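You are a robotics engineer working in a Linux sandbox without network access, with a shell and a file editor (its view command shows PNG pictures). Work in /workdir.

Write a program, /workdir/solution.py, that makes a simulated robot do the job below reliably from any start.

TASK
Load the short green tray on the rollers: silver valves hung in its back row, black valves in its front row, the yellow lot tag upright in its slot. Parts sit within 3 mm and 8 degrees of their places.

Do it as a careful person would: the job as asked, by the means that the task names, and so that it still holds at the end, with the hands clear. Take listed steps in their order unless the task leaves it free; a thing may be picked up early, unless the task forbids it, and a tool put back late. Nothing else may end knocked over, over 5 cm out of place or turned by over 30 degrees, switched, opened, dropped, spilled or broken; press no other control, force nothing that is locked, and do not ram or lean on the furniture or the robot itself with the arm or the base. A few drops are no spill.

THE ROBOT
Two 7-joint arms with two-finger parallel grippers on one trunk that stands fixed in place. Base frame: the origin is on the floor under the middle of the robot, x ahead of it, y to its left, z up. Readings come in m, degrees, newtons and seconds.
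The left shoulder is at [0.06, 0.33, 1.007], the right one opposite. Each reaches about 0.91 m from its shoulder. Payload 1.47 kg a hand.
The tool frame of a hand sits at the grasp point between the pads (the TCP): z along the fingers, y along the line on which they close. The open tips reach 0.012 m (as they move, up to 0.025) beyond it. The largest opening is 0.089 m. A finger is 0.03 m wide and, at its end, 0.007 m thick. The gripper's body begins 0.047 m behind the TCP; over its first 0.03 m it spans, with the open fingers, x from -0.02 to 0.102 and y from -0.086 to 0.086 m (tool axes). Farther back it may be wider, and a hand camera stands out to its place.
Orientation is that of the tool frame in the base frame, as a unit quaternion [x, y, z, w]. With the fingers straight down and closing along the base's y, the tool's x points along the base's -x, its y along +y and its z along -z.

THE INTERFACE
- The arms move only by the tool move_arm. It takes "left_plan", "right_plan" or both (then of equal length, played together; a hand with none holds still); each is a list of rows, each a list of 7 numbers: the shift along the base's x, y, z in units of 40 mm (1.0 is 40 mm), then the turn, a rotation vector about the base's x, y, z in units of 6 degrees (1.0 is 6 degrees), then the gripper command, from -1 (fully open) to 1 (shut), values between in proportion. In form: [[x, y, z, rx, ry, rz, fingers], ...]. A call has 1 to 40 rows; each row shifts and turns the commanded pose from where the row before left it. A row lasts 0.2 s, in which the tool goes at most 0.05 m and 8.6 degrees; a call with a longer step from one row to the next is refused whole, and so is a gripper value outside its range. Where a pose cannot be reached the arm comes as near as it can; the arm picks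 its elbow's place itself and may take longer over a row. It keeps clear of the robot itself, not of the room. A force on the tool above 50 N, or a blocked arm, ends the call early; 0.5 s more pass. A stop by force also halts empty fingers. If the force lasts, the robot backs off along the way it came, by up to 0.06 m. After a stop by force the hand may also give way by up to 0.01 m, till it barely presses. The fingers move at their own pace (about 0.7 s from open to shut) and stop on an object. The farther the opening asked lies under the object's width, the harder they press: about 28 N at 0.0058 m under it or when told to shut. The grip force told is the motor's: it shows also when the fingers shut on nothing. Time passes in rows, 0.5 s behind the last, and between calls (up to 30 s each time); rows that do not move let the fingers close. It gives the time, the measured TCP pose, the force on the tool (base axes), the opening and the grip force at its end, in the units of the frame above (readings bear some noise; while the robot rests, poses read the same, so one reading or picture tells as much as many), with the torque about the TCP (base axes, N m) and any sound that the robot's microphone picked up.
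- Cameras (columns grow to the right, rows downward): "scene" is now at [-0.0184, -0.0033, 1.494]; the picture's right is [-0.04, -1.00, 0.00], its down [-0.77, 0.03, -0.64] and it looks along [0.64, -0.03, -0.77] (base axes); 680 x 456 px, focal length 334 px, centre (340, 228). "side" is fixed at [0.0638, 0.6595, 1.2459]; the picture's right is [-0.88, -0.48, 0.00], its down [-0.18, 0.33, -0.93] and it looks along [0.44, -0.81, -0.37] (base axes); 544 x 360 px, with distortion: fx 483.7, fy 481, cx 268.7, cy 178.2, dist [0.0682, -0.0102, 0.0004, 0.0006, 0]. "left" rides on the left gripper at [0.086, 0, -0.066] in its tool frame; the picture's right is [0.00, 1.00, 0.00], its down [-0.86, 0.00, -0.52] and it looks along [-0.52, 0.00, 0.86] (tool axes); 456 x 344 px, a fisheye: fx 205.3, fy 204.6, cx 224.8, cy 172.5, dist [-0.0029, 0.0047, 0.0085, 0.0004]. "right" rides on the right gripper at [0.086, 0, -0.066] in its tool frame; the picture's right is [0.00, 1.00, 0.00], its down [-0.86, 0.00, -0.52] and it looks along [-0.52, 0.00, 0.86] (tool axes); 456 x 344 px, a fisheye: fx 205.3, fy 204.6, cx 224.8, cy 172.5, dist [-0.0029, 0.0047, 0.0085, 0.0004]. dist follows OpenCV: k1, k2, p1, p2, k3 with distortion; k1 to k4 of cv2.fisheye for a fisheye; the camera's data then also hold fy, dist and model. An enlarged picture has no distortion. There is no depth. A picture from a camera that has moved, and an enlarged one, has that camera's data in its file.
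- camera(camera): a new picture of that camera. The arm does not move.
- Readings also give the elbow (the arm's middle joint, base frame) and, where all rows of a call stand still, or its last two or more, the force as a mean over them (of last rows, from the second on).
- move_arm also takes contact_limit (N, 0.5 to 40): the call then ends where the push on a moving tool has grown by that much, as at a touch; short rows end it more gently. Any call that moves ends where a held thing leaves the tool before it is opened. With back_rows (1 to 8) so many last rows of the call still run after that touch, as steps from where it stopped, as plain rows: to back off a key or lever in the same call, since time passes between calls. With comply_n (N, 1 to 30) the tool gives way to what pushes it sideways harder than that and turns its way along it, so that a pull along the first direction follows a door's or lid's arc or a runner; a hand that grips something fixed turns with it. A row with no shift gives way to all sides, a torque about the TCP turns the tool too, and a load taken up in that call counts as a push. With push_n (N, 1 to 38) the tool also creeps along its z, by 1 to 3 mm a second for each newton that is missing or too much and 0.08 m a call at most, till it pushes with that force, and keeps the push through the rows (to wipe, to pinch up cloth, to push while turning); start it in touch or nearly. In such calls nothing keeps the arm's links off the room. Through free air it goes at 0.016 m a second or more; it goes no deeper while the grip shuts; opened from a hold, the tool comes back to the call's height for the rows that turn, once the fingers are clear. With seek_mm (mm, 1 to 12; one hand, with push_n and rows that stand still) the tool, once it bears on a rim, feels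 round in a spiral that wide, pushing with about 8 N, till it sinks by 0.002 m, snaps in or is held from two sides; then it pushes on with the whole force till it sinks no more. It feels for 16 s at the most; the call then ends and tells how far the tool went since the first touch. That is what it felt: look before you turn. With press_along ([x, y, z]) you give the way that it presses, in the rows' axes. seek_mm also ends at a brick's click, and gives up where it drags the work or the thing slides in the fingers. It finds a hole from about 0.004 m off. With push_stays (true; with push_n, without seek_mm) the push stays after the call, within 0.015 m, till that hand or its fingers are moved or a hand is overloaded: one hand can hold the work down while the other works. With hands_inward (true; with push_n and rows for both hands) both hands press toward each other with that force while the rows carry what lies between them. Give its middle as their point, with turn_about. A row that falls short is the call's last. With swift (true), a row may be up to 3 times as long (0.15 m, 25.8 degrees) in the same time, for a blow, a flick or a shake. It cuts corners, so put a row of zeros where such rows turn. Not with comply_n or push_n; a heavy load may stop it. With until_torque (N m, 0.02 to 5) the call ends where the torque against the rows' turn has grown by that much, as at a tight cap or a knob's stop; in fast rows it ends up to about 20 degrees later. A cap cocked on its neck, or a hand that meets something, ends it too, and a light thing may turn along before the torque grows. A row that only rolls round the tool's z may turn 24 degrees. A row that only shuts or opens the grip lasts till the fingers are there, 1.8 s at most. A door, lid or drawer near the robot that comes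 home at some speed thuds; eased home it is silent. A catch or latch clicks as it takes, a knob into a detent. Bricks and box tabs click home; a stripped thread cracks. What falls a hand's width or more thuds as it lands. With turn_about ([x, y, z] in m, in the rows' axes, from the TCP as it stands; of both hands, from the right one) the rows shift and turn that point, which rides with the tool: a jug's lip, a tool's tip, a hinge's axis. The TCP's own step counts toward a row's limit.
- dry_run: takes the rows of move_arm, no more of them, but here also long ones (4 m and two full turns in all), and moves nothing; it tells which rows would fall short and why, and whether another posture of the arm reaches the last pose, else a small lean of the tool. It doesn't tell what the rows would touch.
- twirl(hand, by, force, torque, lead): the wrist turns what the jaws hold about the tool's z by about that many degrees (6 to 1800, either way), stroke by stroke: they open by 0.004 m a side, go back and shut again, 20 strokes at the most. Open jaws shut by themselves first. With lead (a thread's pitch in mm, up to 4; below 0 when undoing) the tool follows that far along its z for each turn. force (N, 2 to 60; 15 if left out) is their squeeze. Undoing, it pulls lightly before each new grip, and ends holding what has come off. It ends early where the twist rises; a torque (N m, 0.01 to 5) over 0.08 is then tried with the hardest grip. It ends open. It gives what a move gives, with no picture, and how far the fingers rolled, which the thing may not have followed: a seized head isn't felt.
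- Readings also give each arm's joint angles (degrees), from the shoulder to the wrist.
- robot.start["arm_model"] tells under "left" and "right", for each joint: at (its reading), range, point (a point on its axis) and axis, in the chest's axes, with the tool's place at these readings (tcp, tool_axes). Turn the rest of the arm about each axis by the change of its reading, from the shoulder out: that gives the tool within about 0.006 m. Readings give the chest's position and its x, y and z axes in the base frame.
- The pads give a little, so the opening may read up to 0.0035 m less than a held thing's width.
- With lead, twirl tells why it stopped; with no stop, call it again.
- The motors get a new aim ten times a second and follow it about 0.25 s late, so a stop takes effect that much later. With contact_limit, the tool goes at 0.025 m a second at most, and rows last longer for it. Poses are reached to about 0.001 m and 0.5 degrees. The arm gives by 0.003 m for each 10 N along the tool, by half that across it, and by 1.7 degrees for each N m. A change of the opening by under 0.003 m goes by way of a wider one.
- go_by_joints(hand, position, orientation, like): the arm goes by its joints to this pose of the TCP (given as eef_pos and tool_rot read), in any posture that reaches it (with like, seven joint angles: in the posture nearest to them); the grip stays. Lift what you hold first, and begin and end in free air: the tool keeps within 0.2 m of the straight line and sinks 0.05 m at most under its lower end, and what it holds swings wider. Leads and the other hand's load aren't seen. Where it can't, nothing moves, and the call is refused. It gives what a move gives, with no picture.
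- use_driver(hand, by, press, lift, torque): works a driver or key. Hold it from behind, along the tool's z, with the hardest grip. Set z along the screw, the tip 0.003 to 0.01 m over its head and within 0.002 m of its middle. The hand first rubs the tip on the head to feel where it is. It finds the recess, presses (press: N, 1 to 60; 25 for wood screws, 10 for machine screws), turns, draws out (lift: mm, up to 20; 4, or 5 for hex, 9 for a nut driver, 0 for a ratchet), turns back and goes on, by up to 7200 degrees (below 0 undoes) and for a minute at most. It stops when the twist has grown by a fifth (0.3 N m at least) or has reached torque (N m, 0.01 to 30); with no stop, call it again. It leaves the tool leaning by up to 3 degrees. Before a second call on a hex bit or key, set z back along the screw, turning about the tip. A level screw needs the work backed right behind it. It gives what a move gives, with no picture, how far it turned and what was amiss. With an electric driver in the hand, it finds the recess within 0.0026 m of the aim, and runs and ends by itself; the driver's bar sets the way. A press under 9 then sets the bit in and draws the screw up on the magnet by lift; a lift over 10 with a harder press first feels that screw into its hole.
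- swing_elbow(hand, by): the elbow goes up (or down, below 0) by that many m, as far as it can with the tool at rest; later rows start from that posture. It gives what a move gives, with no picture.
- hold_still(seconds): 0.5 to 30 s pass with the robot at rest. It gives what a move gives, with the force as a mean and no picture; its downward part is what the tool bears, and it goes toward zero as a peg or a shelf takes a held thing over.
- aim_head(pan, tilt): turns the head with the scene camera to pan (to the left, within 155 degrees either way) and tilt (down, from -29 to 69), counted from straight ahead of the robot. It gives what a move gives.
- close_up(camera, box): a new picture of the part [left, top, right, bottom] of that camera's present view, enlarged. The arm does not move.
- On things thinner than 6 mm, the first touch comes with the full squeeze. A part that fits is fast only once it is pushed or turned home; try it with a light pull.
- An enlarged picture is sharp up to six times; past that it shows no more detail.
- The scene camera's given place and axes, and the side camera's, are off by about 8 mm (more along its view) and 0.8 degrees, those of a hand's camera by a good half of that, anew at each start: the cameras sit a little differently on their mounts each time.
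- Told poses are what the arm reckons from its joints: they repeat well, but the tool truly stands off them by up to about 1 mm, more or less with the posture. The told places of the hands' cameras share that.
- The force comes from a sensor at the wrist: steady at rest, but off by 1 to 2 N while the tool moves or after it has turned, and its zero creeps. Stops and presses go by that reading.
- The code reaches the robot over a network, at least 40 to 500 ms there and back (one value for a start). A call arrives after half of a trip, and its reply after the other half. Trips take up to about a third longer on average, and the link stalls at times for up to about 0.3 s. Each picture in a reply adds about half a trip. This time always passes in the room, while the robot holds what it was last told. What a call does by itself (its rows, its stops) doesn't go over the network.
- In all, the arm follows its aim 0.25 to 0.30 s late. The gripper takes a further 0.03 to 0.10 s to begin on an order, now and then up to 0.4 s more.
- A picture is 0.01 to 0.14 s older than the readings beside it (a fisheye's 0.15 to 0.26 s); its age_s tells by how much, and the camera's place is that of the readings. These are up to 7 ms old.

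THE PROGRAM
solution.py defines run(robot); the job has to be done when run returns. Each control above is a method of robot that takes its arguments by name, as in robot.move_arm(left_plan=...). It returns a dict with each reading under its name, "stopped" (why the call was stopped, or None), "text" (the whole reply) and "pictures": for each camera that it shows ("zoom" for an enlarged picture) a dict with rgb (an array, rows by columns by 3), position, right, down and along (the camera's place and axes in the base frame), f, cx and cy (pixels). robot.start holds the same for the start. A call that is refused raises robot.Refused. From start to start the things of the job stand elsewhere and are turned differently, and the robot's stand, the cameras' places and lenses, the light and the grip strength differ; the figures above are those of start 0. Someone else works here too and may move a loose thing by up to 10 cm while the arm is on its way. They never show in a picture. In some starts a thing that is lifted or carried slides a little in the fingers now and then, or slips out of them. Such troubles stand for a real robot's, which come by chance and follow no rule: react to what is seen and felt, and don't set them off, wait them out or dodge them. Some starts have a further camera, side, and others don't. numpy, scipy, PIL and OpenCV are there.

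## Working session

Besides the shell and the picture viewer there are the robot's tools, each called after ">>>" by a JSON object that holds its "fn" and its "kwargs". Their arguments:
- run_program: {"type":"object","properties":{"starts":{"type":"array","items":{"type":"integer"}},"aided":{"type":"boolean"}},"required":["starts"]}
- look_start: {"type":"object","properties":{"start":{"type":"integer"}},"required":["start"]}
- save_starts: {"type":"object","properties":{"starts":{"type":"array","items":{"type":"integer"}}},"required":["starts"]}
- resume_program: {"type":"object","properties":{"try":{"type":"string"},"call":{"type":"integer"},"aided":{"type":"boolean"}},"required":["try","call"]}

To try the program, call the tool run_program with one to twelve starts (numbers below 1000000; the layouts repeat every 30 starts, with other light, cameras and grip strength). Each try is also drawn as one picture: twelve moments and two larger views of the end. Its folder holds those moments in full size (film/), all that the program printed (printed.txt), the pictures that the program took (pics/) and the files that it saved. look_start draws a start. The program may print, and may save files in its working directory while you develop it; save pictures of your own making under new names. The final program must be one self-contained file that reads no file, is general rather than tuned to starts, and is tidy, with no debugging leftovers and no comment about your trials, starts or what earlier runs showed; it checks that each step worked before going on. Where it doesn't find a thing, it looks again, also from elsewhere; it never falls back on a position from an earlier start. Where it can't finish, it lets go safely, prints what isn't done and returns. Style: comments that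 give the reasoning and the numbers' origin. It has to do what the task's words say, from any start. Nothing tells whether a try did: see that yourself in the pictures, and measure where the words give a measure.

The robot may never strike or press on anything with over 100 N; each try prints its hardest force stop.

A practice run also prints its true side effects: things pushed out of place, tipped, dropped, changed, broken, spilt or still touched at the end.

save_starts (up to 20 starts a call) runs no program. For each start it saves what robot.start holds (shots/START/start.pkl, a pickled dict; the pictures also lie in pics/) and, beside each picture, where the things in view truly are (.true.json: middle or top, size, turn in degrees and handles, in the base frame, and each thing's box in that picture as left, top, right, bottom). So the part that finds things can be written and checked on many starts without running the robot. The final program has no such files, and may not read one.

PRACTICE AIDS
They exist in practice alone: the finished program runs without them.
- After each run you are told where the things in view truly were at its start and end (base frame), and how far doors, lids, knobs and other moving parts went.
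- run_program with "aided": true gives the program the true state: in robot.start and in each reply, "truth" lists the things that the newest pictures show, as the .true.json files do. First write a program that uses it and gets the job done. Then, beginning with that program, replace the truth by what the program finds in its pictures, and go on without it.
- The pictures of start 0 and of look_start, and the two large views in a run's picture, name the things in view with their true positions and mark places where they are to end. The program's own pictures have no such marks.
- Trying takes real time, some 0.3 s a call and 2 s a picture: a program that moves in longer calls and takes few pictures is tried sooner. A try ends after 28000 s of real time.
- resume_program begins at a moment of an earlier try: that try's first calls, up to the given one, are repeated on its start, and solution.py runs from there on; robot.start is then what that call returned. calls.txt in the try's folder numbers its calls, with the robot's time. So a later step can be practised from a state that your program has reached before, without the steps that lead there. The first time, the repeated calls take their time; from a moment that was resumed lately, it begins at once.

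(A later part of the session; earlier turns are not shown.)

```bash
cd /workdir; ls -la . src tmp runs; cat src/p1_geometry.py
```

```text
.:
total 40
drwxr-xr-x  8 agent agent 4096 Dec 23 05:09 .
drwxr-xr-x 22 root  root  4096 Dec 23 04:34 ..
drwxr-xr-x  2 agent agent 4096 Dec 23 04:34 pics
drwxr-xr-x 11 agent agent 4096 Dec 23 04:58 runs
drwxr-xr-x 14 agent agent 4096 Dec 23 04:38 shots
-rw-r--r--  1 agent agent 6823 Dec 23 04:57 solution.py
drwxr-xr-x  2 agent agent 4096 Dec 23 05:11 src
drwxr-xr-x  3 agent agent 4096 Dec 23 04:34 start0
drwxr-xr-x  2 agent agent 4096 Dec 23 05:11 tmp

runs:
total 44
drwxr-xr-x 11 agent agent 4096 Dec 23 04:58 .
drwxr-xr-x  8 agent agent 4096 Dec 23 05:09 ..
drwxr-xr-x  4 agent agent 4096 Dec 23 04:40 002_start0
drwxr-xr-x  4 agent agent 4096 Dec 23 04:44 003_start0
drwxr-xr-x  4 agent agent 4096 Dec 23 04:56 004_start0
drwxr-xr-x  4 agent agent 4096 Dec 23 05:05 005_start1
drwxr-xr-x  4 agent agent 4096 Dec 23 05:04 005_start11
drwxr-xr-x  4 agent agent 4096 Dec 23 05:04 005_start2
drwxr-xr-x  4 agent agent 4096 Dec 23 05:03 005_start3
drwxr-xr-x  4 agent agent 4096 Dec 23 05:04 005_start7
drwxr-xr-x  4 agent agent 4096 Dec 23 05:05 005_start9

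src:
total 28
drwxr-xr-x 2 agent agent  4096 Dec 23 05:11 .
drwxr-xr-x 8 agent agent  4096 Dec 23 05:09 ..
-rw-r--r-- 1 agent agent 11882 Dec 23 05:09 p1_geometry.py
-rw-r--r-- 1 agent agent  7387 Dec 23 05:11 p2_parts.py

tmp:
total 6380
drwxr-xr-x 2 agent agent    4096 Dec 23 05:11 .
drwxr-xr-x 8 agent agent    4096 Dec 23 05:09 ..
-rw-r--r-- 1 agent agent 2172684 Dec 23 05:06 a.png
-rw-r--r-- 1 agent agent 1362448 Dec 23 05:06 b.png
-rw-r--r-- 1 agent agent    6823 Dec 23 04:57 base.py
-rw-r--r-- 1 agent agent 2877846 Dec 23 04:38 c.png
-rw-r--r-- 1 agent agent    2095 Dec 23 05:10 cal.pkl
-rw-r--r-- 1 agent agent    1845 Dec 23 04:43 devlib.py
-rw-r--r-- 1 agent agent    1192 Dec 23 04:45 geo.py
-rw-r--r-- 1 agent agent    1045 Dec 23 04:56 lg.py
-rw-r--r-- 1 agent agent     296 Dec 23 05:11 lib.py
-rw-r--r-- 1 agent agent     625 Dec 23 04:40 m.py
-rw-r--r-- 1 agent agent     176 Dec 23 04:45 m0.npy
-rw-r--r-- 1 agent agent     176 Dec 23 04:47 m1.npy
-rw-r--r-- 1 agent agent   37562 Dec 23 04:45 obs.pkl
-rw-r--r-- 1 agent agent    1008 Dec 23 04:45 t1.py
-rw-r--r-- 1 agent agent    1593 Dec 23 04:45 t2.py
-rw-r--r-- 1 agent agent     591 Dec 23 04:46 t3.py
-rw-r--r-- 1 agent agent    2385 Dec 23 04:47 t4.py
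-rw-r--r-- 1 agent agent    1264 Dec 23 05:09 t5.py
-rw-r--r-- 1 agent agent    1138 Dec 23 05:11 t6.py
from dataclasses import dataclass

import cv2
import numpy as np
from scipy import ndimage
from scipy.optimize import least_squares
from scipy.spatial import cKDTree
from scipy.spatial.transform import Rotation

UP = np.array([0.0, 0.0, 1.0])

# ---- The robot (from its description) ----
SIDE = {"left": 1, "right": -1}
FINGERS_DOWN = Rotation.from_quat([0, 1, 0, 0])
CAMERA_IN_TOOL = np.array([0.0864, 0.0, -0.0655])

# ---- The parts (sizes measured by triangulation in the hand cameras' pictures) ----
# The tray's frame: origin amid the countersinks on the deck, x toward the tag's slot.
ROW_PITCH, HOLE_PITCH = 0.0232, 0.0468
HOLES = np.array([[(row - 2.5) * ROW_PITCH, (k - 2.75 + row % 2 / 2) * HOLE_PITCH, 0.0]
                  for row in range(6) for k in range(6)])
THROAT_DEPTH = 0.008                      # a countersink narrows to its dark bore this far down
DECK_HALF = np.array([0.081, 0.149])      # inside the rim


class View:
    """A picture and its camera, corrected by the error of its mount (shift, turn)."""

    def __init__(self, picture, mount=np.zeros(6)):
        told = Rotation.from_matrix(np.column_stack([picture[k] for k in ("right", "down", "along")]))
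        self.picture = picture
        self.origin = picture["position"] + told.apply(mount[:3])
        self.axes = (told * Rotation.from_rotvec(mount[3:])).as_matrix()

    def project(self, points):
        """Column and row of base points; the given centre counts from a pixel's edge."""
        p = self.picture
        local = (np.asarray(points) - self.origin) @ self.axes
        if p.get("model") == "fisheye":
            radius = np.hypot(local[..., 0], local[..., 1]) + 1e-12
            angle = np.arctan2(radius, local[..., 2])
            scale = angle * np.polyval([*p["dist"][::-1], 1], angle ** 2) / radius
        else:
            scale = 1 / np.maximum(local[..., 2], 1e-6)
        focal = np.array([p["f"], p.get("fy", p["f"])])
        return local[..., :2] * scale[..., None] * focal + [p["cx"] - 0.5, p["cy"] - 0.5]

    def sees(self, points, margin=3):
        """Inside the frame, and within the 60 degrees that a fisheye's lit circle spans."""
        pixels = self.project(points)
        size = np.array(self.picture["rgb"].shape[1::-1])
        rays = np.asarray(points) - self.origin
        ahead = rays @ self.axes[:, 2] > 0.5 * np.linalg.norm(rays, axis=-1)
        return ahead & np.all((pixels > margin) & (pixels < size - 1 - margin), axis=-1)

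    def slant(self, points):
        """Degrees between the vertical and the sight line to each point."""
        rays = np.asarray(points) - self.origin
        return np.degrees(np.arctan2(np.hypot(rays[..., 0], rays[..., 1]), -rays[..., 2]))

    def plan(self, grid):
        """The picture laid onto a level grid of points: a true-to-scale plan of that plane."""
        pixels = np.clip(self.project(grid), -1e4, 1e4).astype(np.float32)
        return cv2.remap(self.picture["rgb"].astype(np.float32), pixels[..., 0], pixels[..., 1],
                         cv2.INTER_LINEAR, borderMode=cv2.BORDER_REPLICATE)

    def onto_level(self, pixels, height):
        """Where the sight lines of a distortion-free picture's pixels meet a level plane."""
        p = self.picture
        flat = (np.asarray(pixels, float) + 0.5 - [p["cx"], p["cy"]]) / p["f"]
        rays = np.concatenate([flat, np.ones_like(flat[..., :1])], axis=-1) @ self.axes.T
        return self.origin + rays * (height - self.origin[2]) / np.minimum(rays[..., 2:], -1e-3)


@dataclass
class Tray:
    centre: np.ndarray
    yaw: float      # degrees

    def at(self, points):
        return self.centre + turn(self.yaw).apply(points)

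    def local(self, points):
        return turn(-self.yaw).apply(np.asarray(points) - self.centre)

    def throats(self):
        return self.at(HOLES) - THROAT_DEPTH * UP


def turn(yaw):
    return Rotation.from_euler("z", yaw, degrees=True)


def unit(vectors):
    return vectors / (np.linalg.norm(vectors, axis=-1, keepdims=True) + 1e-12)


def level_grid(centre, half_x, half_y, step):
    """Points of a level rectangle; rows run along the base's x, columns along its y."""
    xs, ys = (np.arange(-round(h / step), round(h / step) + 1) * step for h in (half_x, half_y))
    x, y = np.meshgrid(xs, ys, indexing="ij")
    return np.asarray(centre) + np.stack([x, y, np.zeros_like(x)], axis=-1)


def blur(image, sigma):
    return cv2.GaussianBlur(image, (0, 0), sigma)


def peaks(score, least, apart):
    """Index arrays of the local maxima above `least`."""
    return np.nonzero((score == ndimage.maximum_filter(score, apart)) & (score > least))


# Colours are ratios, so that they hold in shade; the added 10 grey levels drown the grain in black.
def greenness(rgb):
    r, g, b = np.moveaxis(rgb, -1, 0)
    return np.minimum(2 * (g - r), g - b) / (g + 10)


def yellowness(rgb):
    r, g, b = np.moveaxis(rgb, -1, 0)
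    return np.where(r > 0.95 * g, (np.minimum(r, g) - b) / (r + 10), 0)


def redness(rgb):
    r, g, b = np.moveaxis(rgb, -1, 0)
    return (r - np.maximum(g, b)) / (r + 10)


def edge_field(rgb, sigma, faint=0.012):
    """The edges' normals as complex numbers of twice their angle, so that a dark-to-light
    and a light-to-dark edge count alike. The length is near 1 for every edge steeper than
    `faint` (relative change for each pixel), which keeps glare from outvoting shade."""
    smooth = np.log(blur(rgb.astype(np.float32), sigma) + 12)
    along_rows, along_columns = np.gradient(smooth, axis=(0, 1))
    slope = along_columns + 1j * along_rows
    return (slope ** 2).mean(axis=-1) / ((np.abs(slope) ** 2).mean(axis=-1) + faint ** 2)


# ---- Finding the tray ----

def dark_spots(view, centre, half, step=0.0007):
    """The bores: dark dots of some 7 mm amid green, as points at the height of `centre`."""
    grid = level_grid(centre, half, half, step)
    plan = view.plan(grid)
    light = np.log(plan[..., 1] + 5)
    dip = blur(light, 0.004 / step) - blur(light, 0.0018 / step)
    usable = view.sees(grid, 6) & (greenness(blur(plan, 0.006 / step)) > 0.2)
    reach = round(0.0045 / step)
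    spots = []
    for i, j in zip(*peaks(dip, 0.07, round(0.012 / step))):
        window = np.s_[i - reach:i + reach + 1, j - reach:j + reach + 1]
        if not usable[i, j] or dip[window].size < (2 * reach + 1) ** 2:
            continue
        weight = np.clip(dip[window] - 0.5 * dip[i, j], 0, None)
        # A dot's dip ends within the window; that of a dark line runs on through its border.
        if weight[1:-1, 1:-1].sum() > 0.97 * weight.sum():
            spots.append(np.average(grid[window], axis=(0, 1), weights=weight))
    return np.reshape(spots, (-1, 3))


def fit_lattice(spots, guess):
    """Fit centre, yaw and scale of the hole pattern (x + iy) to the spots near a guess of them."""
    pattern = HOLES[:, 0] + 1j * HOLES[:, 1]
    centre, factor = guess
    for gate in (0.006, 0.003, 0.002):
        misses = np.abs((centre + factor * pattern)[:, None] - spots)
        matched = misses.min(axis=1) < gate
        if matched.sum() < 4:
            return None
        terms = np.column_stack([np.ones(matched.sum()), pattern[matched]])
        centre, factor = np.linalg.lstsq(terms, spots[misses.argmin(axis=1)[matched]], rcond=None)[0]
    return centre, factor, matched


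def find_tray(view, around, half=0.25):
    """Search a picture for the tray's 6 x 6 staggered holes, near a point and about its height.

    Returns the tray and the number of holes that were seen, or None."""
    spots = dark_spots(view, around - THROAT_DEPTH * UP, half)
    if len(spots) < 8:
        return None
    flat = spots[:, 0] + 1j * spots[:, 1]
    # Each hole's nearest neighbours lie along the diagonals: they give the scale, and the yaw
    # up to a quarter turn. The tray lies along the rollers, across the robot's front.
    steps = (flat[cKDTree(spots).query(spots, 3)[1][:, 1:]] - flat[:, None]).ravel()
    steps = steps[np.abs(np.abs(steps) / np.median(np.abs(steps)) - 1) < 0.1]
    if len(steps) < 8:
        return None
    scale = np.mean(np.abs(steps)) / np.hypot(ROW_PITCH, HOLE_PITCH / 2)
    factor = scale * np.exp(1j * np.angle(-np.sum(steps ** 4)) / 4)
    pattern = factor * (HOLES[:, 0] + 1j * HOLES[:, 1])
    centres = (flat[:, None] - pattern).ravel()
    places = centres[:, None] + pattern
    misses = cKDTree(spots[:, :2]).query(np.stack([places.real, places.imag], axis=-1))[0]
    votes = np.clip(1.3 - misses / 0.006, 0, 1).sum(axis=1)
    # The pattern repeats, and holes may be hidden or filled: of the placings with many votes
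    # take the one whose deck is green all along its border.
    best, best_score = None, -np.inf
    for k in np.argsort(-votes)[:120]:
        fit = fit_lattice(flat, (centres[k], factor))
        if fit is None:
            continue
        centre, fitted, matched = fit
        seen_at = np.array([centre.real, centre.imag, spots[0, 2]])
        middle = view.origin + (seen_at - view.origin) / abs(fitted) + THROAT_DEPTH * UP
        tray = Tray(middle, np.degrees(np.angle(fitted)))
        score = matched.sum() - 30 * off_deck_share(view, tray)
        if score > best_score:
            best, best_score = (tray, int(matched.sum())), score
    return best


def off_deck_share(view, tray):
    """The share of the deck's supposed border that is lit but not green."""
    along = np.linspace(-1, 1, 15)
    square = [(a, s, 0) for a in along for s in (-1, 1)] + [(s, a, 0) for a in along for s in (-1, 1)]
    border = tray.at(np.array(square) * [*(DECK_HALF - 0.004), 0])
    colours = view.plan(border[None])[0]
    return np.mean(view.sees(border) & (greenness(colours) < 0.2) & (colours.max(axis=-1) > 25))


def green_boxes(picture):
    """Boxes round the larger green patches of a picture, the most vivid first."""
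    rgb = blur(picture["rgb"].astype(np.float32), 1.5)
    labels, _ = ndimage.label(ndimage.binary_opening(greenness(rgb) > 0.35, iterations=2))
    found = []
    for n, (rows, columns) in enumerate(ndimage.find_objects(labels), 1):
        patch = labels == n
        if patch.sum() > 500:
            pad = 0.15 * (columns.stop - columns.start)
            box = [columns.start - pad, rows.start - pad, columns.stop + pad, rows.stop + pad]
            found.append((rgb[patch, 1].sum(), box))
    return [box for _, box in sorted(found, reverse=True)]


def hole_sightings(view, tray, gate=0.003):
    """Indices and pixels of the bores seen steeply enough that their countersink hides no part."""
    throats = tray.throats()
    spots = dark_spots(view, tray.centre - THROAT_DEPTH * UP, 0.17)
    if not len(spots):
        return np.zeros(0, int), np.zeros((0, 2))
    misses, nearest = cKDTree(spots).query(throats)
    indices = np.nonzero((misses < gate) & (view.slant(throats) < 38))[0]
    return indices, view.project(spots[nearest[indices]])


def calibrate(sightings, tray):
    """Fit the level tray and each hand camera's mount to all (hand, picture, indices, pixels).

    Returns the tray, the mounts and the median miss in pixels."""
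    def unpack(x):
        mounts = {hand: x[4 + 6 * k:10 + 6 * k] for k, hand in enumerate(SIDE)}
        return Tray(x[:3], np.degrees(x[3])), mounts

    def misses(x):
        guess, mounts = unpack(x)
        throats = guess.throats()
        seen = [(View(picture, mounts[hand]).project(throats[indices]) - pixels).ravel()
                for hand, picture, indices, pixels in sightings]
        # The mounts are said to be good to about 4 mm and 0.5 degrees (0.009 rad).
        return np.concatenate([*seen, 0.5 * x[4:] / np.tile([0.004] * 3 + [0.009] * 3, 2)])

    start = np.concatenate([tray.centre, [np.radians(tray.yaw)], np.zeros(12)])
    fit = least_squares(misses, start, loss="soft_l1", f_scale=0.4, x_scale=1e-3)
    return *unpack(fit.x), np.median(np.abs(fit.fun))
```

```bash
cd /workdir; cat src/p2_parts.py; echo ------; cat tmp/lib.py; echo ------; cat tmp/t5.py; echo ------; cat tmp/t6.py
```

```text
# ---- Finding the valves ----

HEAD_RADIUS = {"silver": 0.015, "black": 0.0125, "red": 0.014}
VALVE_LENGTH, STEM_RADIUS, HEAD_EDGE = 0.096, 0.00275, 0.002
CARRIER_HEAD_HEIGHT = 0.002     # a head in its carrier, over the tray's deck


def ring_score(field, radius):
    """For each pixel: how well edges run round a circle of that many pixels (1 at best)."""
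    reach = int(radius + 4)
    rows, columns = np.mgrid[-reach:reach + 1, -reach:reach + 1]
    offset = columns + 1j * rows
    ring = np.exp(-0.5 * ((np.abs(offset) - radius) / 0.7) ** 2)
    kernel = ring / ring.sum() * np.exp(2j * np.angle(offset))
    return sum(cv2.filter2D(part(field).astype(np.float32), -1, part(kernel).astype(np.float32))
               for part in (np.real, np.imag))


def survey_heads(views, grid):
    """Valve heads at the grid's height, as (kind, place), from overlapping pictures.

    A head lies at the same spot in the plans of all pictures. The sleeves' rings, which look
    much alike, stand lower and so shift from plan to plan: two pictures have to agree."""
    step = grid[0, 1, 1] - grid[0, 0, 1]
    plans = [view.plan(grid) for view in views]
    usable = [view.sees(grid, 15) & (view.slant(grid) < 48) for view in views]
    fields = [edge_field(plan, 1.0, 0.025) for plan in plans]
    scores = {}
    for kind, radius in HEAD_RADIUS.items():
        each = [ndimage.maximum_filter(ring_score(field, radius / step), 3) * valid
                for field, valid in zip(fields, usable)]
        scores[kind] = blur(np.sort(each, axis=0)[-2], 0.7)
    best = np.max(list(scores.values()), axis=0)
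    heads = []
    for i, j in zip(*peaks(best, 0.3, round(0.04 / step))):
        steepest = min((k for k in range(len(views)) if usable[k][i, j]),
                       key=lambda k: views[k].slant(grid[i, j]), default=None)
        if steepest is None:
            continue
        colour = blur(plans[steepest], 0.004 / step)[i, j]
        if redness(colour) > 0.35:
            kind = "red"
        else:
            kind = max(("silver", "black"), key=lambda name: scores[name][i, j])
        heads.append((kind, grid[i, j], best[i, j]))
    return heads


def outline_score(view, field, points, tangents):
    """For each point of a supposed outline: 1 where an edge runs along it, -1 where across."""
    pixels = view.project(points)
    run = view.project(points + 1e-4 * tangents) - pixels
    normal = 1j * (run[..., 0] + 1j * run[..., 1])
    seen = ndimage.map_coordinates(field, [pixels[..., 1], pixels[..., 0]], order=1)
    return (seen * np.exp(-2j * np.angle(normal))).real


def search(score, centre, spans, step):
    """The best point and its score within centre +- spans: on a grid, then on a finer one."""
    best = np.asarray(centre, float)
    spans = np.asarray(spans, float)
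    for _ in range(2):
        axes = [np.arange(-round(span / step), round(span / step) + 1) * step for span in spans]
        points = best + np.stack(np.meshgrid(*axes, indexing="ij"), axis=-1).reshape(-1, len(axes))
        scores = score(points)
        best, spans, step = points[scores.argmax()], np.minimum(spans, step), step / 4
    return best, scores.max()


def circle(count=48):
    """Unit radii and tangents of a level circle."""
    angles = np.arange(count) * 2 * np.pi / count
    radii = np.column_stack([np.cos(angles), np.sin(angles), np.zeros(count)])
    return radii, np.cross(UP, radii)


def head_score(view, field, tops, radius):
    """How well level heads with these top centres fit. The outline is the top's edge on the
    far side and the lower edge of the head's margin on the side toward the camera."""
    radii, tangents = circle()
    near = radii @ (view.origin - tops.mean(axis=0)) > 0
    outline = tops[:, None] + radius * radii - HEAD_EDGE * near[:, None] * UP
    return outline_score(view, field, outline, tangents).mean(axis=-1)


def locate_head(view, kind, guess, reach=0.012):
    """The top centre of an upright valve's head near a guess, and the fit's score."""
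    field = edge_field(view.picture["rgb"], 1.5)
    sight = (guess - view.origin) / (guess - view.origin)[2]
    axes = np.array([[1, 0, 0], [0, 1, 0], sight])

    def score(offsets):
        return head_score(view, field, guess + offsets @ axes, HEAD_RADIUS[kind])

    offset, _ = search(score, np.zeros(3), [reach, reach, 0], 0.0006)
    offset, fit = search(score, offset, [0.0006, 0.0006, 0.006], 0.0006)
    return guess + offset @ axes, fit


def held_valve(looks, kind, depth):
    """Head and tip of the valve in the fingers, in the tool's frame, and the stem's score.

    `looks` are (view, TCP, tool rotation) with the same grip: the valve stays put in them while
    the ground behind it changes, which matters as the polished stem mirrors the green deck.
    `depth` is how far beyond the TCP the head was taken."""
    looks = [(view, edge_field(view.picture["rgb"], 1.2), tcp, tool.as_matrix().T)
             for view, tcp, tool in looks]
    view, _, tcp, axes = looks[0]
    camera = axes @ (view.origin - tcp)

    def evidence(points, tangents):
        return np.mean([outline_score(view, field, tcp + points @ axes, tangents @ axes)
                        for view, field, tcp, axes in looks], axis=0)

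    # The head is centred by the pads; it may have slid down them, hardly up or sideways.
    def head_fit(tops):
        fit = np.mean([head_score(view, field, tcp + tops @ axes, HEAD_RADIUS[kind])
                       for view, field, tcp, axes in looks], axis=0)
        return fit - 0.05 * (tops[:, 0] / 0.003) ** 2 - 0.03 * np.abs(tops[:, 2] - depth) / 0.004

    head, head_fit_score = search(head_fit, [0, 0, depth + 0.005], [0.005, 0.002, 0.008], 0.0005)

    # One picture gives the stem's sideways lean by its two long edges, and its lean toward the
    # camera by where those edges end, the length being known.
    along = np.linspace(0.4, 1.15, 61)[:, None]
    arc = np.radians(np.linspace(-60, 60, 7))
    cap = np.column_stack([np.cos(arc), np.sin(arc), np.zeros(7)])

    def tip_of(lean):
        return head + VALVE_LENGTH * unit(np.column_stack([lean[:, :2], np.full(len(lean), VALVE_LENGTH)]))

    def flanks(lean, shift):
        axis = (tip_of(lean) - head)[:, None]
        middle = head + along * axis + shift[:, None, None] * [0, 1, 0]
        across = STEM_RADIUS * unit(np.cross(axis, middle - camera))
        return np.mean([evidence(middle + sign * across, axis) for sign in (-1, 1)], axis=0)

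    def line_fit(x):
        lean = np.column_stack([np.zeros(len(x)), x[:, 0]])
        return flanks(lean, x[:, 1])[:, along[:, 0] < 0.95].mean(axis=1)

    (lean_y, shift), stem_score = search(line_fit, [0, 0], [0.016, 0.001], 0.0004)

    def end_fit(x):
        lean = np.column_stack([x[:, 0], np.full(len(x), lean_y)])
        sides = flanks(lean, np.full(len(x), shift))
        inside, beyond = (along[:, 0] > 0.85) & (along[:, 0] <= 1), along[:, 0] > 1.02
        end = evidence(tip_of(lean)[:, None] + [0, shift, 0] + STEM_RADIUS * cap, np.cross(UP, cap))
        return (sides[:, inside].mean(axis=1) - sides[:, beyond].mean(axis=1) + end.mean(axis=1)
                - 0.15 * (x[:, 0] / 0.008) ** 2)

    (lean_x,), end_score = search(end_fit, [0], [0.014], 0.0004)
    tip = tip_of(np.array([[lean_x, lean_y]]))[0] + [0, shift, 0]
    return head, tip, (head_fit_score, stem_score, end_score)
------
import sys,glob,pickle,time
for f in ('p1_geometry','p2_parts'): exec(open(f'/workdir/src/{f}.py').read())
np.set_printoptions(precision=1,suppress=True,linewidth=170)
def toolpose(l):
    R=Rotation.from_quat(l['st'][l['cam']+'_tool_rot']); return l['pic']['position']-R.apply(CAMERA_IN_TOOL),R
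------
import sys,glob,pickle,time; sys.path.insert(0,'../src')
from p1_geometry import *
np.set_printoptions(precision=1,suppress=True,linewidth=170)
M={}
for d in sorted(glob.glob('../runs/00[45]_*')):
    L=pickle.load(open(d+'/log.pkl','rb')); c=L[0]['c']; S=[]; t0=time.time()
    print(d,[np.round(b).astype(int).tolist() for b in green_boxes(L[0]['pic'])][:2],L[1]['box'][:2])
    v=View(L[1]['pic']); r=find_tray(v,v.onto_level([340,228],0.82),0.3); tray=r[0]
    print('  scene',(tray.centre-c)*1000,round(tray.yaw,1),r[1],round(time.time()-t0,1))
    o=[]
    for l in L:
        if l['tag']=='cal':
            v=View(l['pic']); r=find_tray(v,tray.centre)
            if r is None: print('none'); continue
            i,px=hole_sightings(v,r[0]); S.append((l['cam'],l['pic'],i,px)); o.append((r[1],len(i),int(1000*np.linalg.norm(r[0].centre-c))))
    tray,mounts,miss=calibrate(S,tray); M[d]=(tray,mounts)
    print('  ',o); print('  ',(tray.centre-c)*1000,round(tray.yaw,2),[ (m[:3]*1000,np.degrees(m[3:])) for m in mounts.values()],round(miss,2),round(time.time()-t0,1))
    for h in SIDE:
        t2,m2,_=calibrate([s for s in S if s[0]==h],tray); print('     ',h,(t2.centre-c)*1000,m2[h][:3]*1000,np.degrees(m2[h][3:]))
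pickle.dump(M,open('cal.pkl','wb'))
------
from lib import *
M=pickle.load(open('cal.pkl','rb'))
for d in M:
    L=pickle.load(open(d+'/log.pkl','rb')); tray,mounts=M[d]; t0=time.time()
    T=[t for l in L[:18] for t in l['truth'] if 'valve' in t['name'] and 'carr' not in t['name']]
    for tag in ('survey','surveyzoom'):
      for h,s in SIDE.items():
        V=[View(l['pic'],mounts[h]) for l in L if l['tag']==tag and l['cam']==h]
        H=survey_heads(V,level_grid(tray.at([0,s*0.3,CARRIER_HEAD_HEIGHT]),0.14,0.16,0.0008))
        o=[]
        for k,p,sc in H:
            t=min(T,key=lambda t:np.linalg.norm(t['centre'][:2]-p[:2])); e=np.linalg.norm(t['centre'][:2]-p[:2]-[0,0.0023])
            o.append(f"{k[0]}{'' if t['name'][0]==k[0] and e<0.006 else '!!'}{sc:.2f}")
        print(d[8:],tag,h,len(H),*o)
    E=[]
    for l in L:
        if l['tag']=='pre':
            p,sc=locate_head(View(l['pic'],mounts[l['cam']]),l['kind'],l['head']+[0.004,-0.003,0]); E.append(np.r_[(p-l['head'])*1000,sc*10])
    E=np.array(E); print('  pre L',E[[0,1,2]].mean(0),E[[6,7,8]].mean(0),'R',E[[3,4,5]].mean(0),E[[9,10,11]].mean(0),'min',E[:,3].min().round(1), round(time.time()-t0))
```

```bash
cd /workdir; cat tmp/base.py; echo -----; cat tmp/lg.py; cat tmp/m.py
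```

```text
import numpy as np, pickle
from scipy.spatial.transform import Rotation as Rot
DOWN = Rot.from_quat([0,1,0,0]); CAM=np.array([0.0864,0,-0.0655]); SIDE={'left':1,'right':-1}
Z=np.array([0,0,1.])
def ori(yaw=0, pitch=0, roll=0):
    return Rot.from_euler('ZYX', [yaw,pitch,roll], degrees=True)*DOWN
def grip_for(gap): return float(np.clip(1-2*gap/0.0892,-1,1))
class Dev:
    def __init__(s, robot):
        s.r=robot; s.st=robot.start; s.log=[]; s.g={'left':-1,'right':-1}; s.bias={}; s.truth=robot.start['truth']
        for h in SIDE:
            s.bias[h]=robot.start['pictures'][h]['position']-Rot.from_quat(s.st[h+'_tool_rot']).apply(CAM)-s.st[h+'_eef_pos']
    def pose(s,h): return np.array(s.st[h+'_eef_pos'])+s.bias[h], Rot.from_quat(s.st[h+'_tool_rot'])
    def brief(s, hand, tag=''):
        st=s.st; p,R=s.pose(hand)
        print(tag,hand, 't',st['time'], np.round(p,4), np.round((R*DOWN.inv()).as_euler('ZYX',degrees=True),1), 'F',st[hand+'_contact_force'],'gap',st[hand+'_finger_gap'],st[hand+'_gripper_force'],'j',np.round(st[hand+'_joint angles']).astype(int), (st['stopped'] or '')[:90], [l[:120] for l in st['text'].split('\n') if not l.startswith(('left','right','time','chest','head','stopped'))])
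    def go(s, hand, way, g=None, step=0.04, tag='', **kw):
        if g is not None: s.g[hand]=g
        p0,R0=s.pose(hand); rows=[]
        for p,R in way:
            d = np.array(p)-p0; w = np.degrees((R*R0.inv()).as_rotvec())
            n = int(max(1, np.ceil(np.linalg.norm(d)/step), np.ceil(np.linalg.norm(w)/8)))
            rows += [list(d/n/0.04)+list(w/n/6)+[s.g[hand]] for _ in range(n)]
            p0,R0=np.array(p),R
        rows.append([0]*6+[s.g[hand]])
        s.st = s.r.move_arm(**{hand+'_plan': rows}, **kw)
        s.brief(hand,tag+' err %.1f'%(1000*np.linalg.norm(s.pose(hand)[0]-p0)))
    def grip(s, hand, g):
        s.g[hand]=g
        s.st=s.r.move_arm(**{hand+'_plan': [[0]*6+[g]]}); s.brief(hand,'grip')
    def pic(s, cam, box=None, tag='', **extra):
        r = s.r.camera(camera=cam) if box is None else s.r.close_up(camera=cam, box=[int(b) for b in box])
        p = r['pictures'][cam if box is None else 'zoom']; s.truth=r['truth']
        s.log.append(dict(cam=cam, box=box, tag=tag, pic=p, st={k:v for k,v in s.st.items() if k!='pictures'}, truth=r['truth'], **extra))
        return p
    def held(s,h):
        p,R=s.pose(h)
        for t in s.truth:
            if t['centre'][2]>0.9 and np.linalg.norm(t['centre']-p)<0.12: print('HELD',t['name'],np.round(1000*R.inv().apply(t['centre']-p),1),'tilt',t['tilt'],'gap',s.st[h+'_finger_gap']); return
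        print('HELD nothing', s.st[h+'_finger_gap'])
def yaw_for(h,p,off=50): return np.degrees(np.arctan2(p[1]-0.33*SIDE[h],p[0]-0.06))+SIDE[h]*off
def run(robot):
    d=Dev(robot)
    try: job(d)
    finally: pickle.dump(d.log, open('log.pkl','wb')); print('\n'*1600)
def job(d):
    T=d.truth
    c=np.array([t for t in T if 'tray' in t['name']][0]['centre']); c=np.array([round((c[0]-0.0375)/0.05)*0.05+0.03,c[1]-0.0003,0.881])
    def hole(r,k): return c+[(r-2.5)*0.0232,(k-2.5)*0.0468+(0.25 if r%2 else -0.25)*0.0468,0]
    def park(h):
        p=c+[-0.05,SIDE[h]*0.36,0.2]; p[0]=max(p[0],0.36); d.go(h,[(p,ori(yaw_for(h,p)))],tag='park')
    for h in SIDE: park(h)
    sc=d.r.start['pictures']['scene']; v=c-sc['position']; u=np.array([sc['cx']+sc['f']*(v@sc['right'])/(v@sc['along']),sc['cy']+sc['f']*(v@sc['down'])/(v@sc['along'])])
    d.pic('scene',tag='scene',c=c); box=[u[0]-90,u[1]-60,u[0]+90,u[1]+60]; d.pic('scene',box,tag='scenezoom',c=c)
    for h,s in SIDE.items():
        y0=yaw_for(h,c,0)
        for off,pitch,roll,dx,dy,dz in [(25,0,0,-0.03,0.06,0.20),(70,25,0,0,0.03,0.19),(125,0,0,0,0.05,0.16),(70,-10,0,-0.03,0.0,0.16)]:
            R=ori(y0+s*off,pitch,roll); d.go(h,[(c+[dx,s*dy,dz]-R.apply(CAM),R)],tag='cal'); d.pic(h,tag='cal',c=c)
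        for dy in (0.24,0.34):
            p=c+[-0.01,s*dy,0.20]; R=ori(yaw_for(h,p,60),20); d.go(h,[(p-R.apply(CAM),R)],tag='survey'); d.pic(h,tag='survey',c=c); d.pic(h,[115,20,335,240],tag='surveyzoom',c=c)
        park(h)
    for kind,row,dia in (('silver',5,0.030),('black',0,0.025)):
        for h,s in SIDE.items():
            V=[np.array(t['centre']) for t in T if kind in t['name'] and s*(t['centre'][1]-c[1])>0]
            for i,v in enumerate(sorted(V,key=lambda v:s*v[1])):
                head=np.array([v[0]+0.0003,v[1]-0.0022,0.882]); R=ori(yaw_for(h,head))
                d.go(h,[(head+Z*0.07+R.apply([-0.04,0,0]),R)],g=grip_for(dia+0.012),tag='look')
                d.pic(h,[145,50,305,210],tag='pre',head=head,kind=kind,c=c)
                d.go(h,[(head+Z*0.035,R)],tag='over')
                d.go(h,[(head+Z*0.013,R)],step=0.01,contact_limit=6,tag='down')
                d.grip(h,1)
                H=hole(row,5-i if s>0 else i)
                R2=Rot.from_euler('x',-3,degrees=True)*R
                R2=Rot.from_euler('z',s*max(0,s*yaw_for(h,H,20))-yaw_for(h,head),degrees=True)*R2
                up=lambda z,P:P+Z*z+R2.apply([0,0,-0.013])
                d.go(h,[(head+Z*0.06,R)],step=0.02,tag='lift')
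                d.go(h,[(head+Z*0.135,R)],tag='lift2')
                d.pic(h,[165,125,285,285],tag='lifted',hole=H,kind=kind,c=c); d.held(h)
                d.go(h,[(up(0.118,H),R2)],tag='carry')
                d.pic(h,[165,125,285,285],tag='held',hole=H,kind=kind,c=c); d.held(h)
                if i==1: d.pic('scene',box,tag='heldscene',hole=H,kind=kind,c=c)
                d.go(h,[(up(0.014,H),R2)],step=0.01,contact_limit=6,tag='insert')
                d.grip(h,grip_for(dia+0.008))
                d.go(h,[(H+Z*0.08+R.apply([-0.03,0,0]),R2)],tag='up')
                d.pic(h,[125,40,325,240],tag='after',hole=H,kind=kind,c=c)
                print('IN',[(t['name'][:6],np.round(1000*(t['centre']-H)),t['tilt']) for t in d.truth if 'valve' in t['name'] and np.linalg.norm(np.array(t['centre'][:2])-H[:2])<0.02])
            park(h)
    h='right'; t=np.array([t for t in T if 'tag' in t['name']][0]['centre']); top=np.array([t[0],t[1],0.855]); R=ori(-90)
    d.go(h,[(top+[0,-0.06,0.11],R)],g=grip_for(0.022),tag='look'); d.pic(h,[145,40,305,200],tag='tagpre',c=c)
    d.go(h,[(top+[0,0,0.06],R)]); d.pic(h,[165,100,285,260],tag='tagpre2',c=c)
    d.go(h,[(top+Z*0.008,R)],step=0.01,contact_limit=6,tag='down'); d.grip(h,1)
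    d.go(h,[(top+Z*0.06,R)],step=0.02,tag='lift')
    S=c+[0.0975,0,0.014]
    d.go(h,[(top+Z*0.135,R),(S+Z*0.09,R)],tag='carry'); d.pic(h,[165,110,285,280],tag='tagheld',c=c); d.held(h); d.pic('scene',box,tag='tagheldscene',c=c)
    d.go(h,[(S+Z*0.02,R)],step=0.005,contact_limit=6,tag='insert'); d.pic(h,[165,110,285,280],tag='tagin',c=c)
    d.grip(h,grip_for(0.02)); d.go(h,[(S+Z*0.10,R)]); d.pic(h,[165,110,285,280],tag='tagafter',c=c); park(h)
    d.pic('scene',box,tag='end',c=c)
-----
import sys, pickle, cv2, numpy as np
# usage: lg.py out cols scale gamma run:tag[:slice] ...
out, cols, sc, gam = sys.argv[1], int(sys.argv[2]), float(sys.argv[3]), float(sys.argv[4])
import glob
ims=[]
for a in sys.argv[5:]:
    q=a.split(':'); 
    for d in sorted(glob.glob(f'/workdir/runs/{q[0]}*')):
        L=pickle.load(open(d+'/log.pkl','rb'))
        S=[(k,l) for k,l in enumerate(L) if l['tag'] in q[1].split(',')]
        if len(q)>2: S=[S[int(i)] for i in q[2].split(',') if int(i)<len(S)]
        for k,l in S:
            im=(255*(l['pic']['rgb'][...,::-1]/255.)**gam).astype(np.uint8)
            im=cv2.resize(im,None,fx=sc,fy=sc,interpolation=cv2.INTER_AREA if sc<1 else cv2.INTER_CUBIC)
            cv2.putText(im,f"{d.split('/')[-1]} {k} {l['tag']}",(3,12),0,0.4,(0,255,255),1); ims.append(im)
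H=max(i.shape[0] for i in ims); W=max(i.shape[1] for i in ims)
M=np.zeros(((len(ims)+cols-1)//cols*H,cols*W,3),np.uint8)
for k,i in enumerate(ims): M[k//cols*H:k//cols*H+i.shape[0],k%cols*W:k%cols*W+i.shape[1]]=i
cv2.imwrite(out,M)
import sys, cv2, numpy as np
# usage: m.py out cols scale files...
out, cols, sc = sys.argv[1], int(sys.argv[2]), float(sys.argv[3])
ims=[cv2.imread(f) for f in sys.argv[4:]]
ims=[cv2.resize(i,None,fx=sc,fy=sc,interpolation=cv2.INTER_CUBIC if sc>=1 else cv2.INTER_AREA) for i in ims]
for i,f in zip(ims,sys.argv[4:]): cv2.putText(i,f.split('/')[-1][:-4],(3,12),0,0.45,(0,255,255),1)
H=max(i.shape[0] for i in ims); W=max(i.shape[1] for i in ims)
rows=(len(ims)+cols-1)//cols
M=np.zeros((rows*H,cols*W,3),np.uint8)
for k,i in enumerate(ims): M[k//cols*H:k//cols*H+i.shape[0],k%cols*W:k%cols*W+i.shape[1]]=i
cv2.imwrite(out,M)
```

View /workdir/start0/pics/000_scene.png

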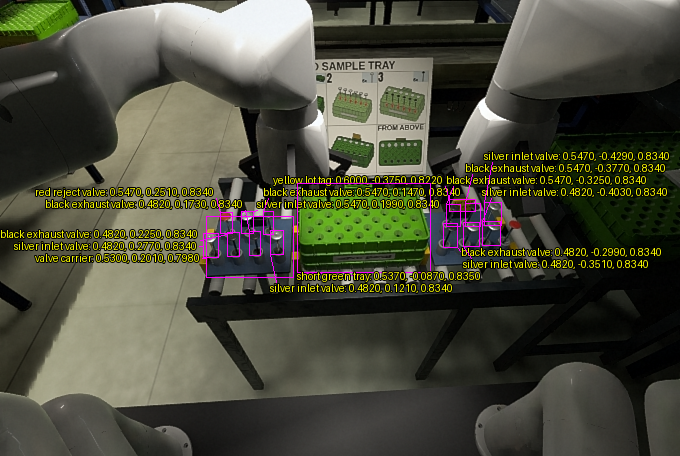

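```bash
cd /workdir/tmp; sed -i '1,3d' t5.py; sed -i '1i from lib import *' t5.py; head -3 t5.py; nproc; python t5.py > t5.out; python t6.py
```

```text
from lib import *
M={}
for d in sorted(glob.glob('../runs/00[45]_*')):
2
004_start0 survey left 11 b!!0.33 b!!0.34 b0.57 b0.58 b!!0.90 s0.82 s!!0.36 b0.52 r0.76 s0.90 b!!0.34
004_start0 survey right 13 b!!0.33 b!!0.33 b!!0.31 b!!0.38 b!!0.30 r0.45 b!!0.87 b!!0.87 b0.70 s!!0.30 s0.86 b0.59 b0.53
004_start0 surveyzoom left 11 b!!0.33 b!!0.34 b!!0.30 b0.61 b!!0.92 b0.62 s0.85 s!!0.31 b0.59 r0.79 s0.90
004_start0 surveyzoom right 13 b!!0.34 b!!0.34 b!!0.31 b!!0.34 r0.46 s0.86 b!!0.90 b0.73 s!!0.31 s0.86 b0.65 b0.61 b!!0.31
  pre L [ 3.9  1.3 -5.8  9.6] [ 4.3  1.6 -6.4  8.8] R [ 2.5 -2.2 -6.1  8.7] [ 2.6 -2.2 -6.6  9.2] min 8.4 3
005_start1 survey left 19 b!!0.40 b!!0.37 b!!0.39 b!!0.33 b!!0.42 b0.57 b0.53 b!!0.87 b!!0.82 s!!0.37 s!!0.30 s!!0.36 b0.52 r0.75 s0.87 s!!0.31 b!!0.34 b!!0.32 b!!0.35
005_start1 survey right 14 b!!0.36 b!!0.38 b!!0.36 b!!0.32 b!!0.37 s!!0.33 b!!0.85 b!!0.82 r0.37 b0.57 b!!0.31 s0.85 b0.64 b0.58
005_start1 surveyzoom left 17 b!!0.35 b!!0.36 b!!0.35 b!!0.37 b!!0.33 b!!0.35 b!!0.88 b0.63 b0.61 b!!0.86 s!!0.34 b!!0.32 b0.61 s0.88 r0.78 b!!0.37 b!!0.31
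005_start1 surveyzoom right 13 b!!0.34 b!!0.34 b!!0.34 b!!0.32 b!!0.38 b!!0.87 b0.65 r0.37 b!!0.86 s!!0.30 s0.86 b0.66 b0.69
  pre L [ 3.4  1.1 -6.6  9.7] [ 3.6  0.7 -5.9  9.1] R [ 3.  -1.1 -6.3  8.3] [ 2.7 -1.  -5.6  9.4] min 7.7 3
005_start11 survey left 15 b!!0.40 b!!0.36 b!!0.42 b!!0.38 b!!0.87 b0.57 b!!0.81 b0.52 s!!0.36 s!!0.34 r0.73 b0.54 s0.86 b!!0.30 b!!0.32
005_start11 survey right 13 b!!0.38 b!!0.33 b!!0.36 b!!0.36 b!!0.85 b0.76 b!!0.85 r0.63 s!!0.33 s!!0.32 b0.52 s0.84 b0.51
005_start11 surveyzoom left 15 b!!0.40 b!!0.35 b!!0.31 b!!0.39 b!!0.34 b!!0.87 b0.63 b0.64 b!!0.84 b!!0.30 r0.78 b0.60 s0.87 b!!0.39 b!!0.30
005_start11 surveyzoom right 12 b!!0.34 b!!0.35 b!!0.38 b!!0.38 b!!0.90 b0.76 b!!0.86 r!!0.60 s!!0.32 b0.59 b0.58 s0.81
  pre L [ 4.1  1.  -6.6  9.7] [ 4.   1.2 -6.6  9. ] R [ 3.5 -0.2 -6.6  8.3] [ 3.5 -1.1 -6.6  8.5] min 7.6 3
005_start2 survey left 14 b!!0.34 b!!0.41 b!!0.38 b!!0.38 b!!0.35 b0.51 b!!0.59 b0.51 s!!0.41 b0.48 r0.71 s0.85 b!!0.30 b!!0.30
005_start2 survey right 15 b!!0.34 b!!0.33 b!!0.33 b!!0.35 b!!0.30 r0.69 b!!0.87 b!!0.82 b0.69 b!!0.32 s!!0.38 b0.53 s0.81 b0.53 s!!0.32
005_start2 surveyzoom left 15 b!!0.34 b!!0.38 b!!0.35 b!!0.35 s!!0.33 b!!0.54 b!!0.85 b0.61 b0.61 b0.59 r0.78 s0.88 b!!0.30 b!!0.32 b!!0.33
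005_start2 surveyzoom right 12 b!!0.35 b!!0.33 b!!0.33 b!!0.86 b0.73 r0.74 b!!0.86 s!!0.33 s!!0.33 b0.60 s0.84 b0.61
  pre L [ 2.3  2.5 -5.   9.4] [ 1.8  2.2 -3.9  9.3] R [ 3.  -0.4 -5.9  9.4] [ 2.7 -0.6 -5.5  8.8] min 8.3 3
005_start3 survey left 16 b!!0.40 b!!0.46 b!!0.43 b!!0.44 b!!0.38 b0.49 b0.57 b!!0.87 b!!0.86 s!!0.32 b0.53 b!!0.87 r0.71 b!!0.32 b!!0.31 s!!0.32
005_start3 survey right 13 b!!0.36 b!!0.33 b!!0.36 b!!0.33 r0.73 b!!0.87 b!!0.85 b0.79 s!!0.32 s!!0.30 b0.53 s0.86 b0.51
005_start3 surveyzoom left 14 b!!0.33 b!!0.37 b!!0.39 b!!0.43 b!!0.88 b!!0.89 b0.59 b0.63 s!!0.39 r0.77 b0.63 b!!0.88 b!!0.33 b!!0.36
005_start3 surveyzoom right 13 b!!0.35 b!!0.39 b!!0.31 b!!0.35 b0.75 b!!0.87 b!!0.90 r0.76 b!!0.31 s!!0.33 b0.58 b0.60 s0.84
  pre L [ 2.6  0.7 -6.6  9.7] [ 2.7 -0.4 -6.1  9. ] R [ 2.  -0.2 -6.5  8.4] [ 2.3  0.1 -6.4  8.9] min 7.7 3
005_start7 survey left 13 b!!0.36 b!!0.35 b!!0.30 b!!0.32 b0.48 b0.59 b!!0.84 s0.82 s!!0.34 b0.52 s0.88 r0.75 b!!0.31
005_start7 survey right 17 b!!0.34 b!!0.30 b!!0.31 b!!0.32 b!!0.38 b!!0.32 r0.73 b!!0.87 b!!0.85 b0.65 s!!0.33 s!!0.30 s!!0.33 s0.81 b0.53 b0.52 s!!0.36
005_start7 surveyzoom left 11 b!!0.32 b!!0.33 b!!0.89 b0.58 b0.68 s0.83 s!!0.36 b0.63 s0.88 r0.79 b!!0.32
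005_start7 surveyzoom right 16 b!!0.36 b!!0.30 b!!0.33 b!!0.33 b!!0.35 r0.76 b!!0.86 b!!0.90 b0.69 s!!0.32 s!!0.32 s0.76 b0.58 b0.60 b!!0.32 b!!0.31
  pre L [ 3.4  2.1 -5.9  9.6] [ 3.6  2.3 -5.8  8.9] R [ 2.8 -1.5 -6.6  8.6] [ 3.1 -2.3 -6.6  9.2] min 8.0 3
005_start9 survey left 13 b!!0.36 b!!0.31 b!!0.38 b!!0.31 b0.59 b0.61 b!!0.80 b!!0.40 s!!0.33 b0.55 b!!0.86 r0.77 b!!0.33
005_start9 survey right 17 b!!0.40 b!!0.35 b!!0.34 b!!0.38 b!!0.31 b!!0.85 r0.73 b!!0.87 b0.69 s!!0.35 s0.83 b0.54 b0.59 s!!0.31 b!!0.32 b!!0.44 b!!0.31
005_start9 surveyzoom left 11 b!!0.34 b!!0.31 b0.70 b0.65 b!!0.64 b!!0.81 b0.65 r0.81 b!!0.88 s!!0.30 b!!0.32
005_start9 surveyzoom right 12 b!!0.37 b!!0.35 b!!0.38 b!!0.35 r0.76 b!!0.88 b0.71 b!!0.86 s!!0.32 s0.82 b0.62 b0.65
  pre L [ 3.   2.1 -6.3  9.4] [ 2.7  2.2 -5.2  9.4] R [ 3.9 -0.9 -6.6  9.3] [ 3.8 -1.  -5.3  8.5] min 7.8 3
```

```bash
cd /workdir/tmp; python lg.py a.png 4 0.8 0.7 005_start1:surveyzoom 005_start2:survey 005_start7:pre:0,3,6,9 005_start9:held:0,3,6,9 >/dev/null; python -c "
import cv2; print(cv2.imread('a.png').shape)"
```

```text
(1825, 1460, 3)
```

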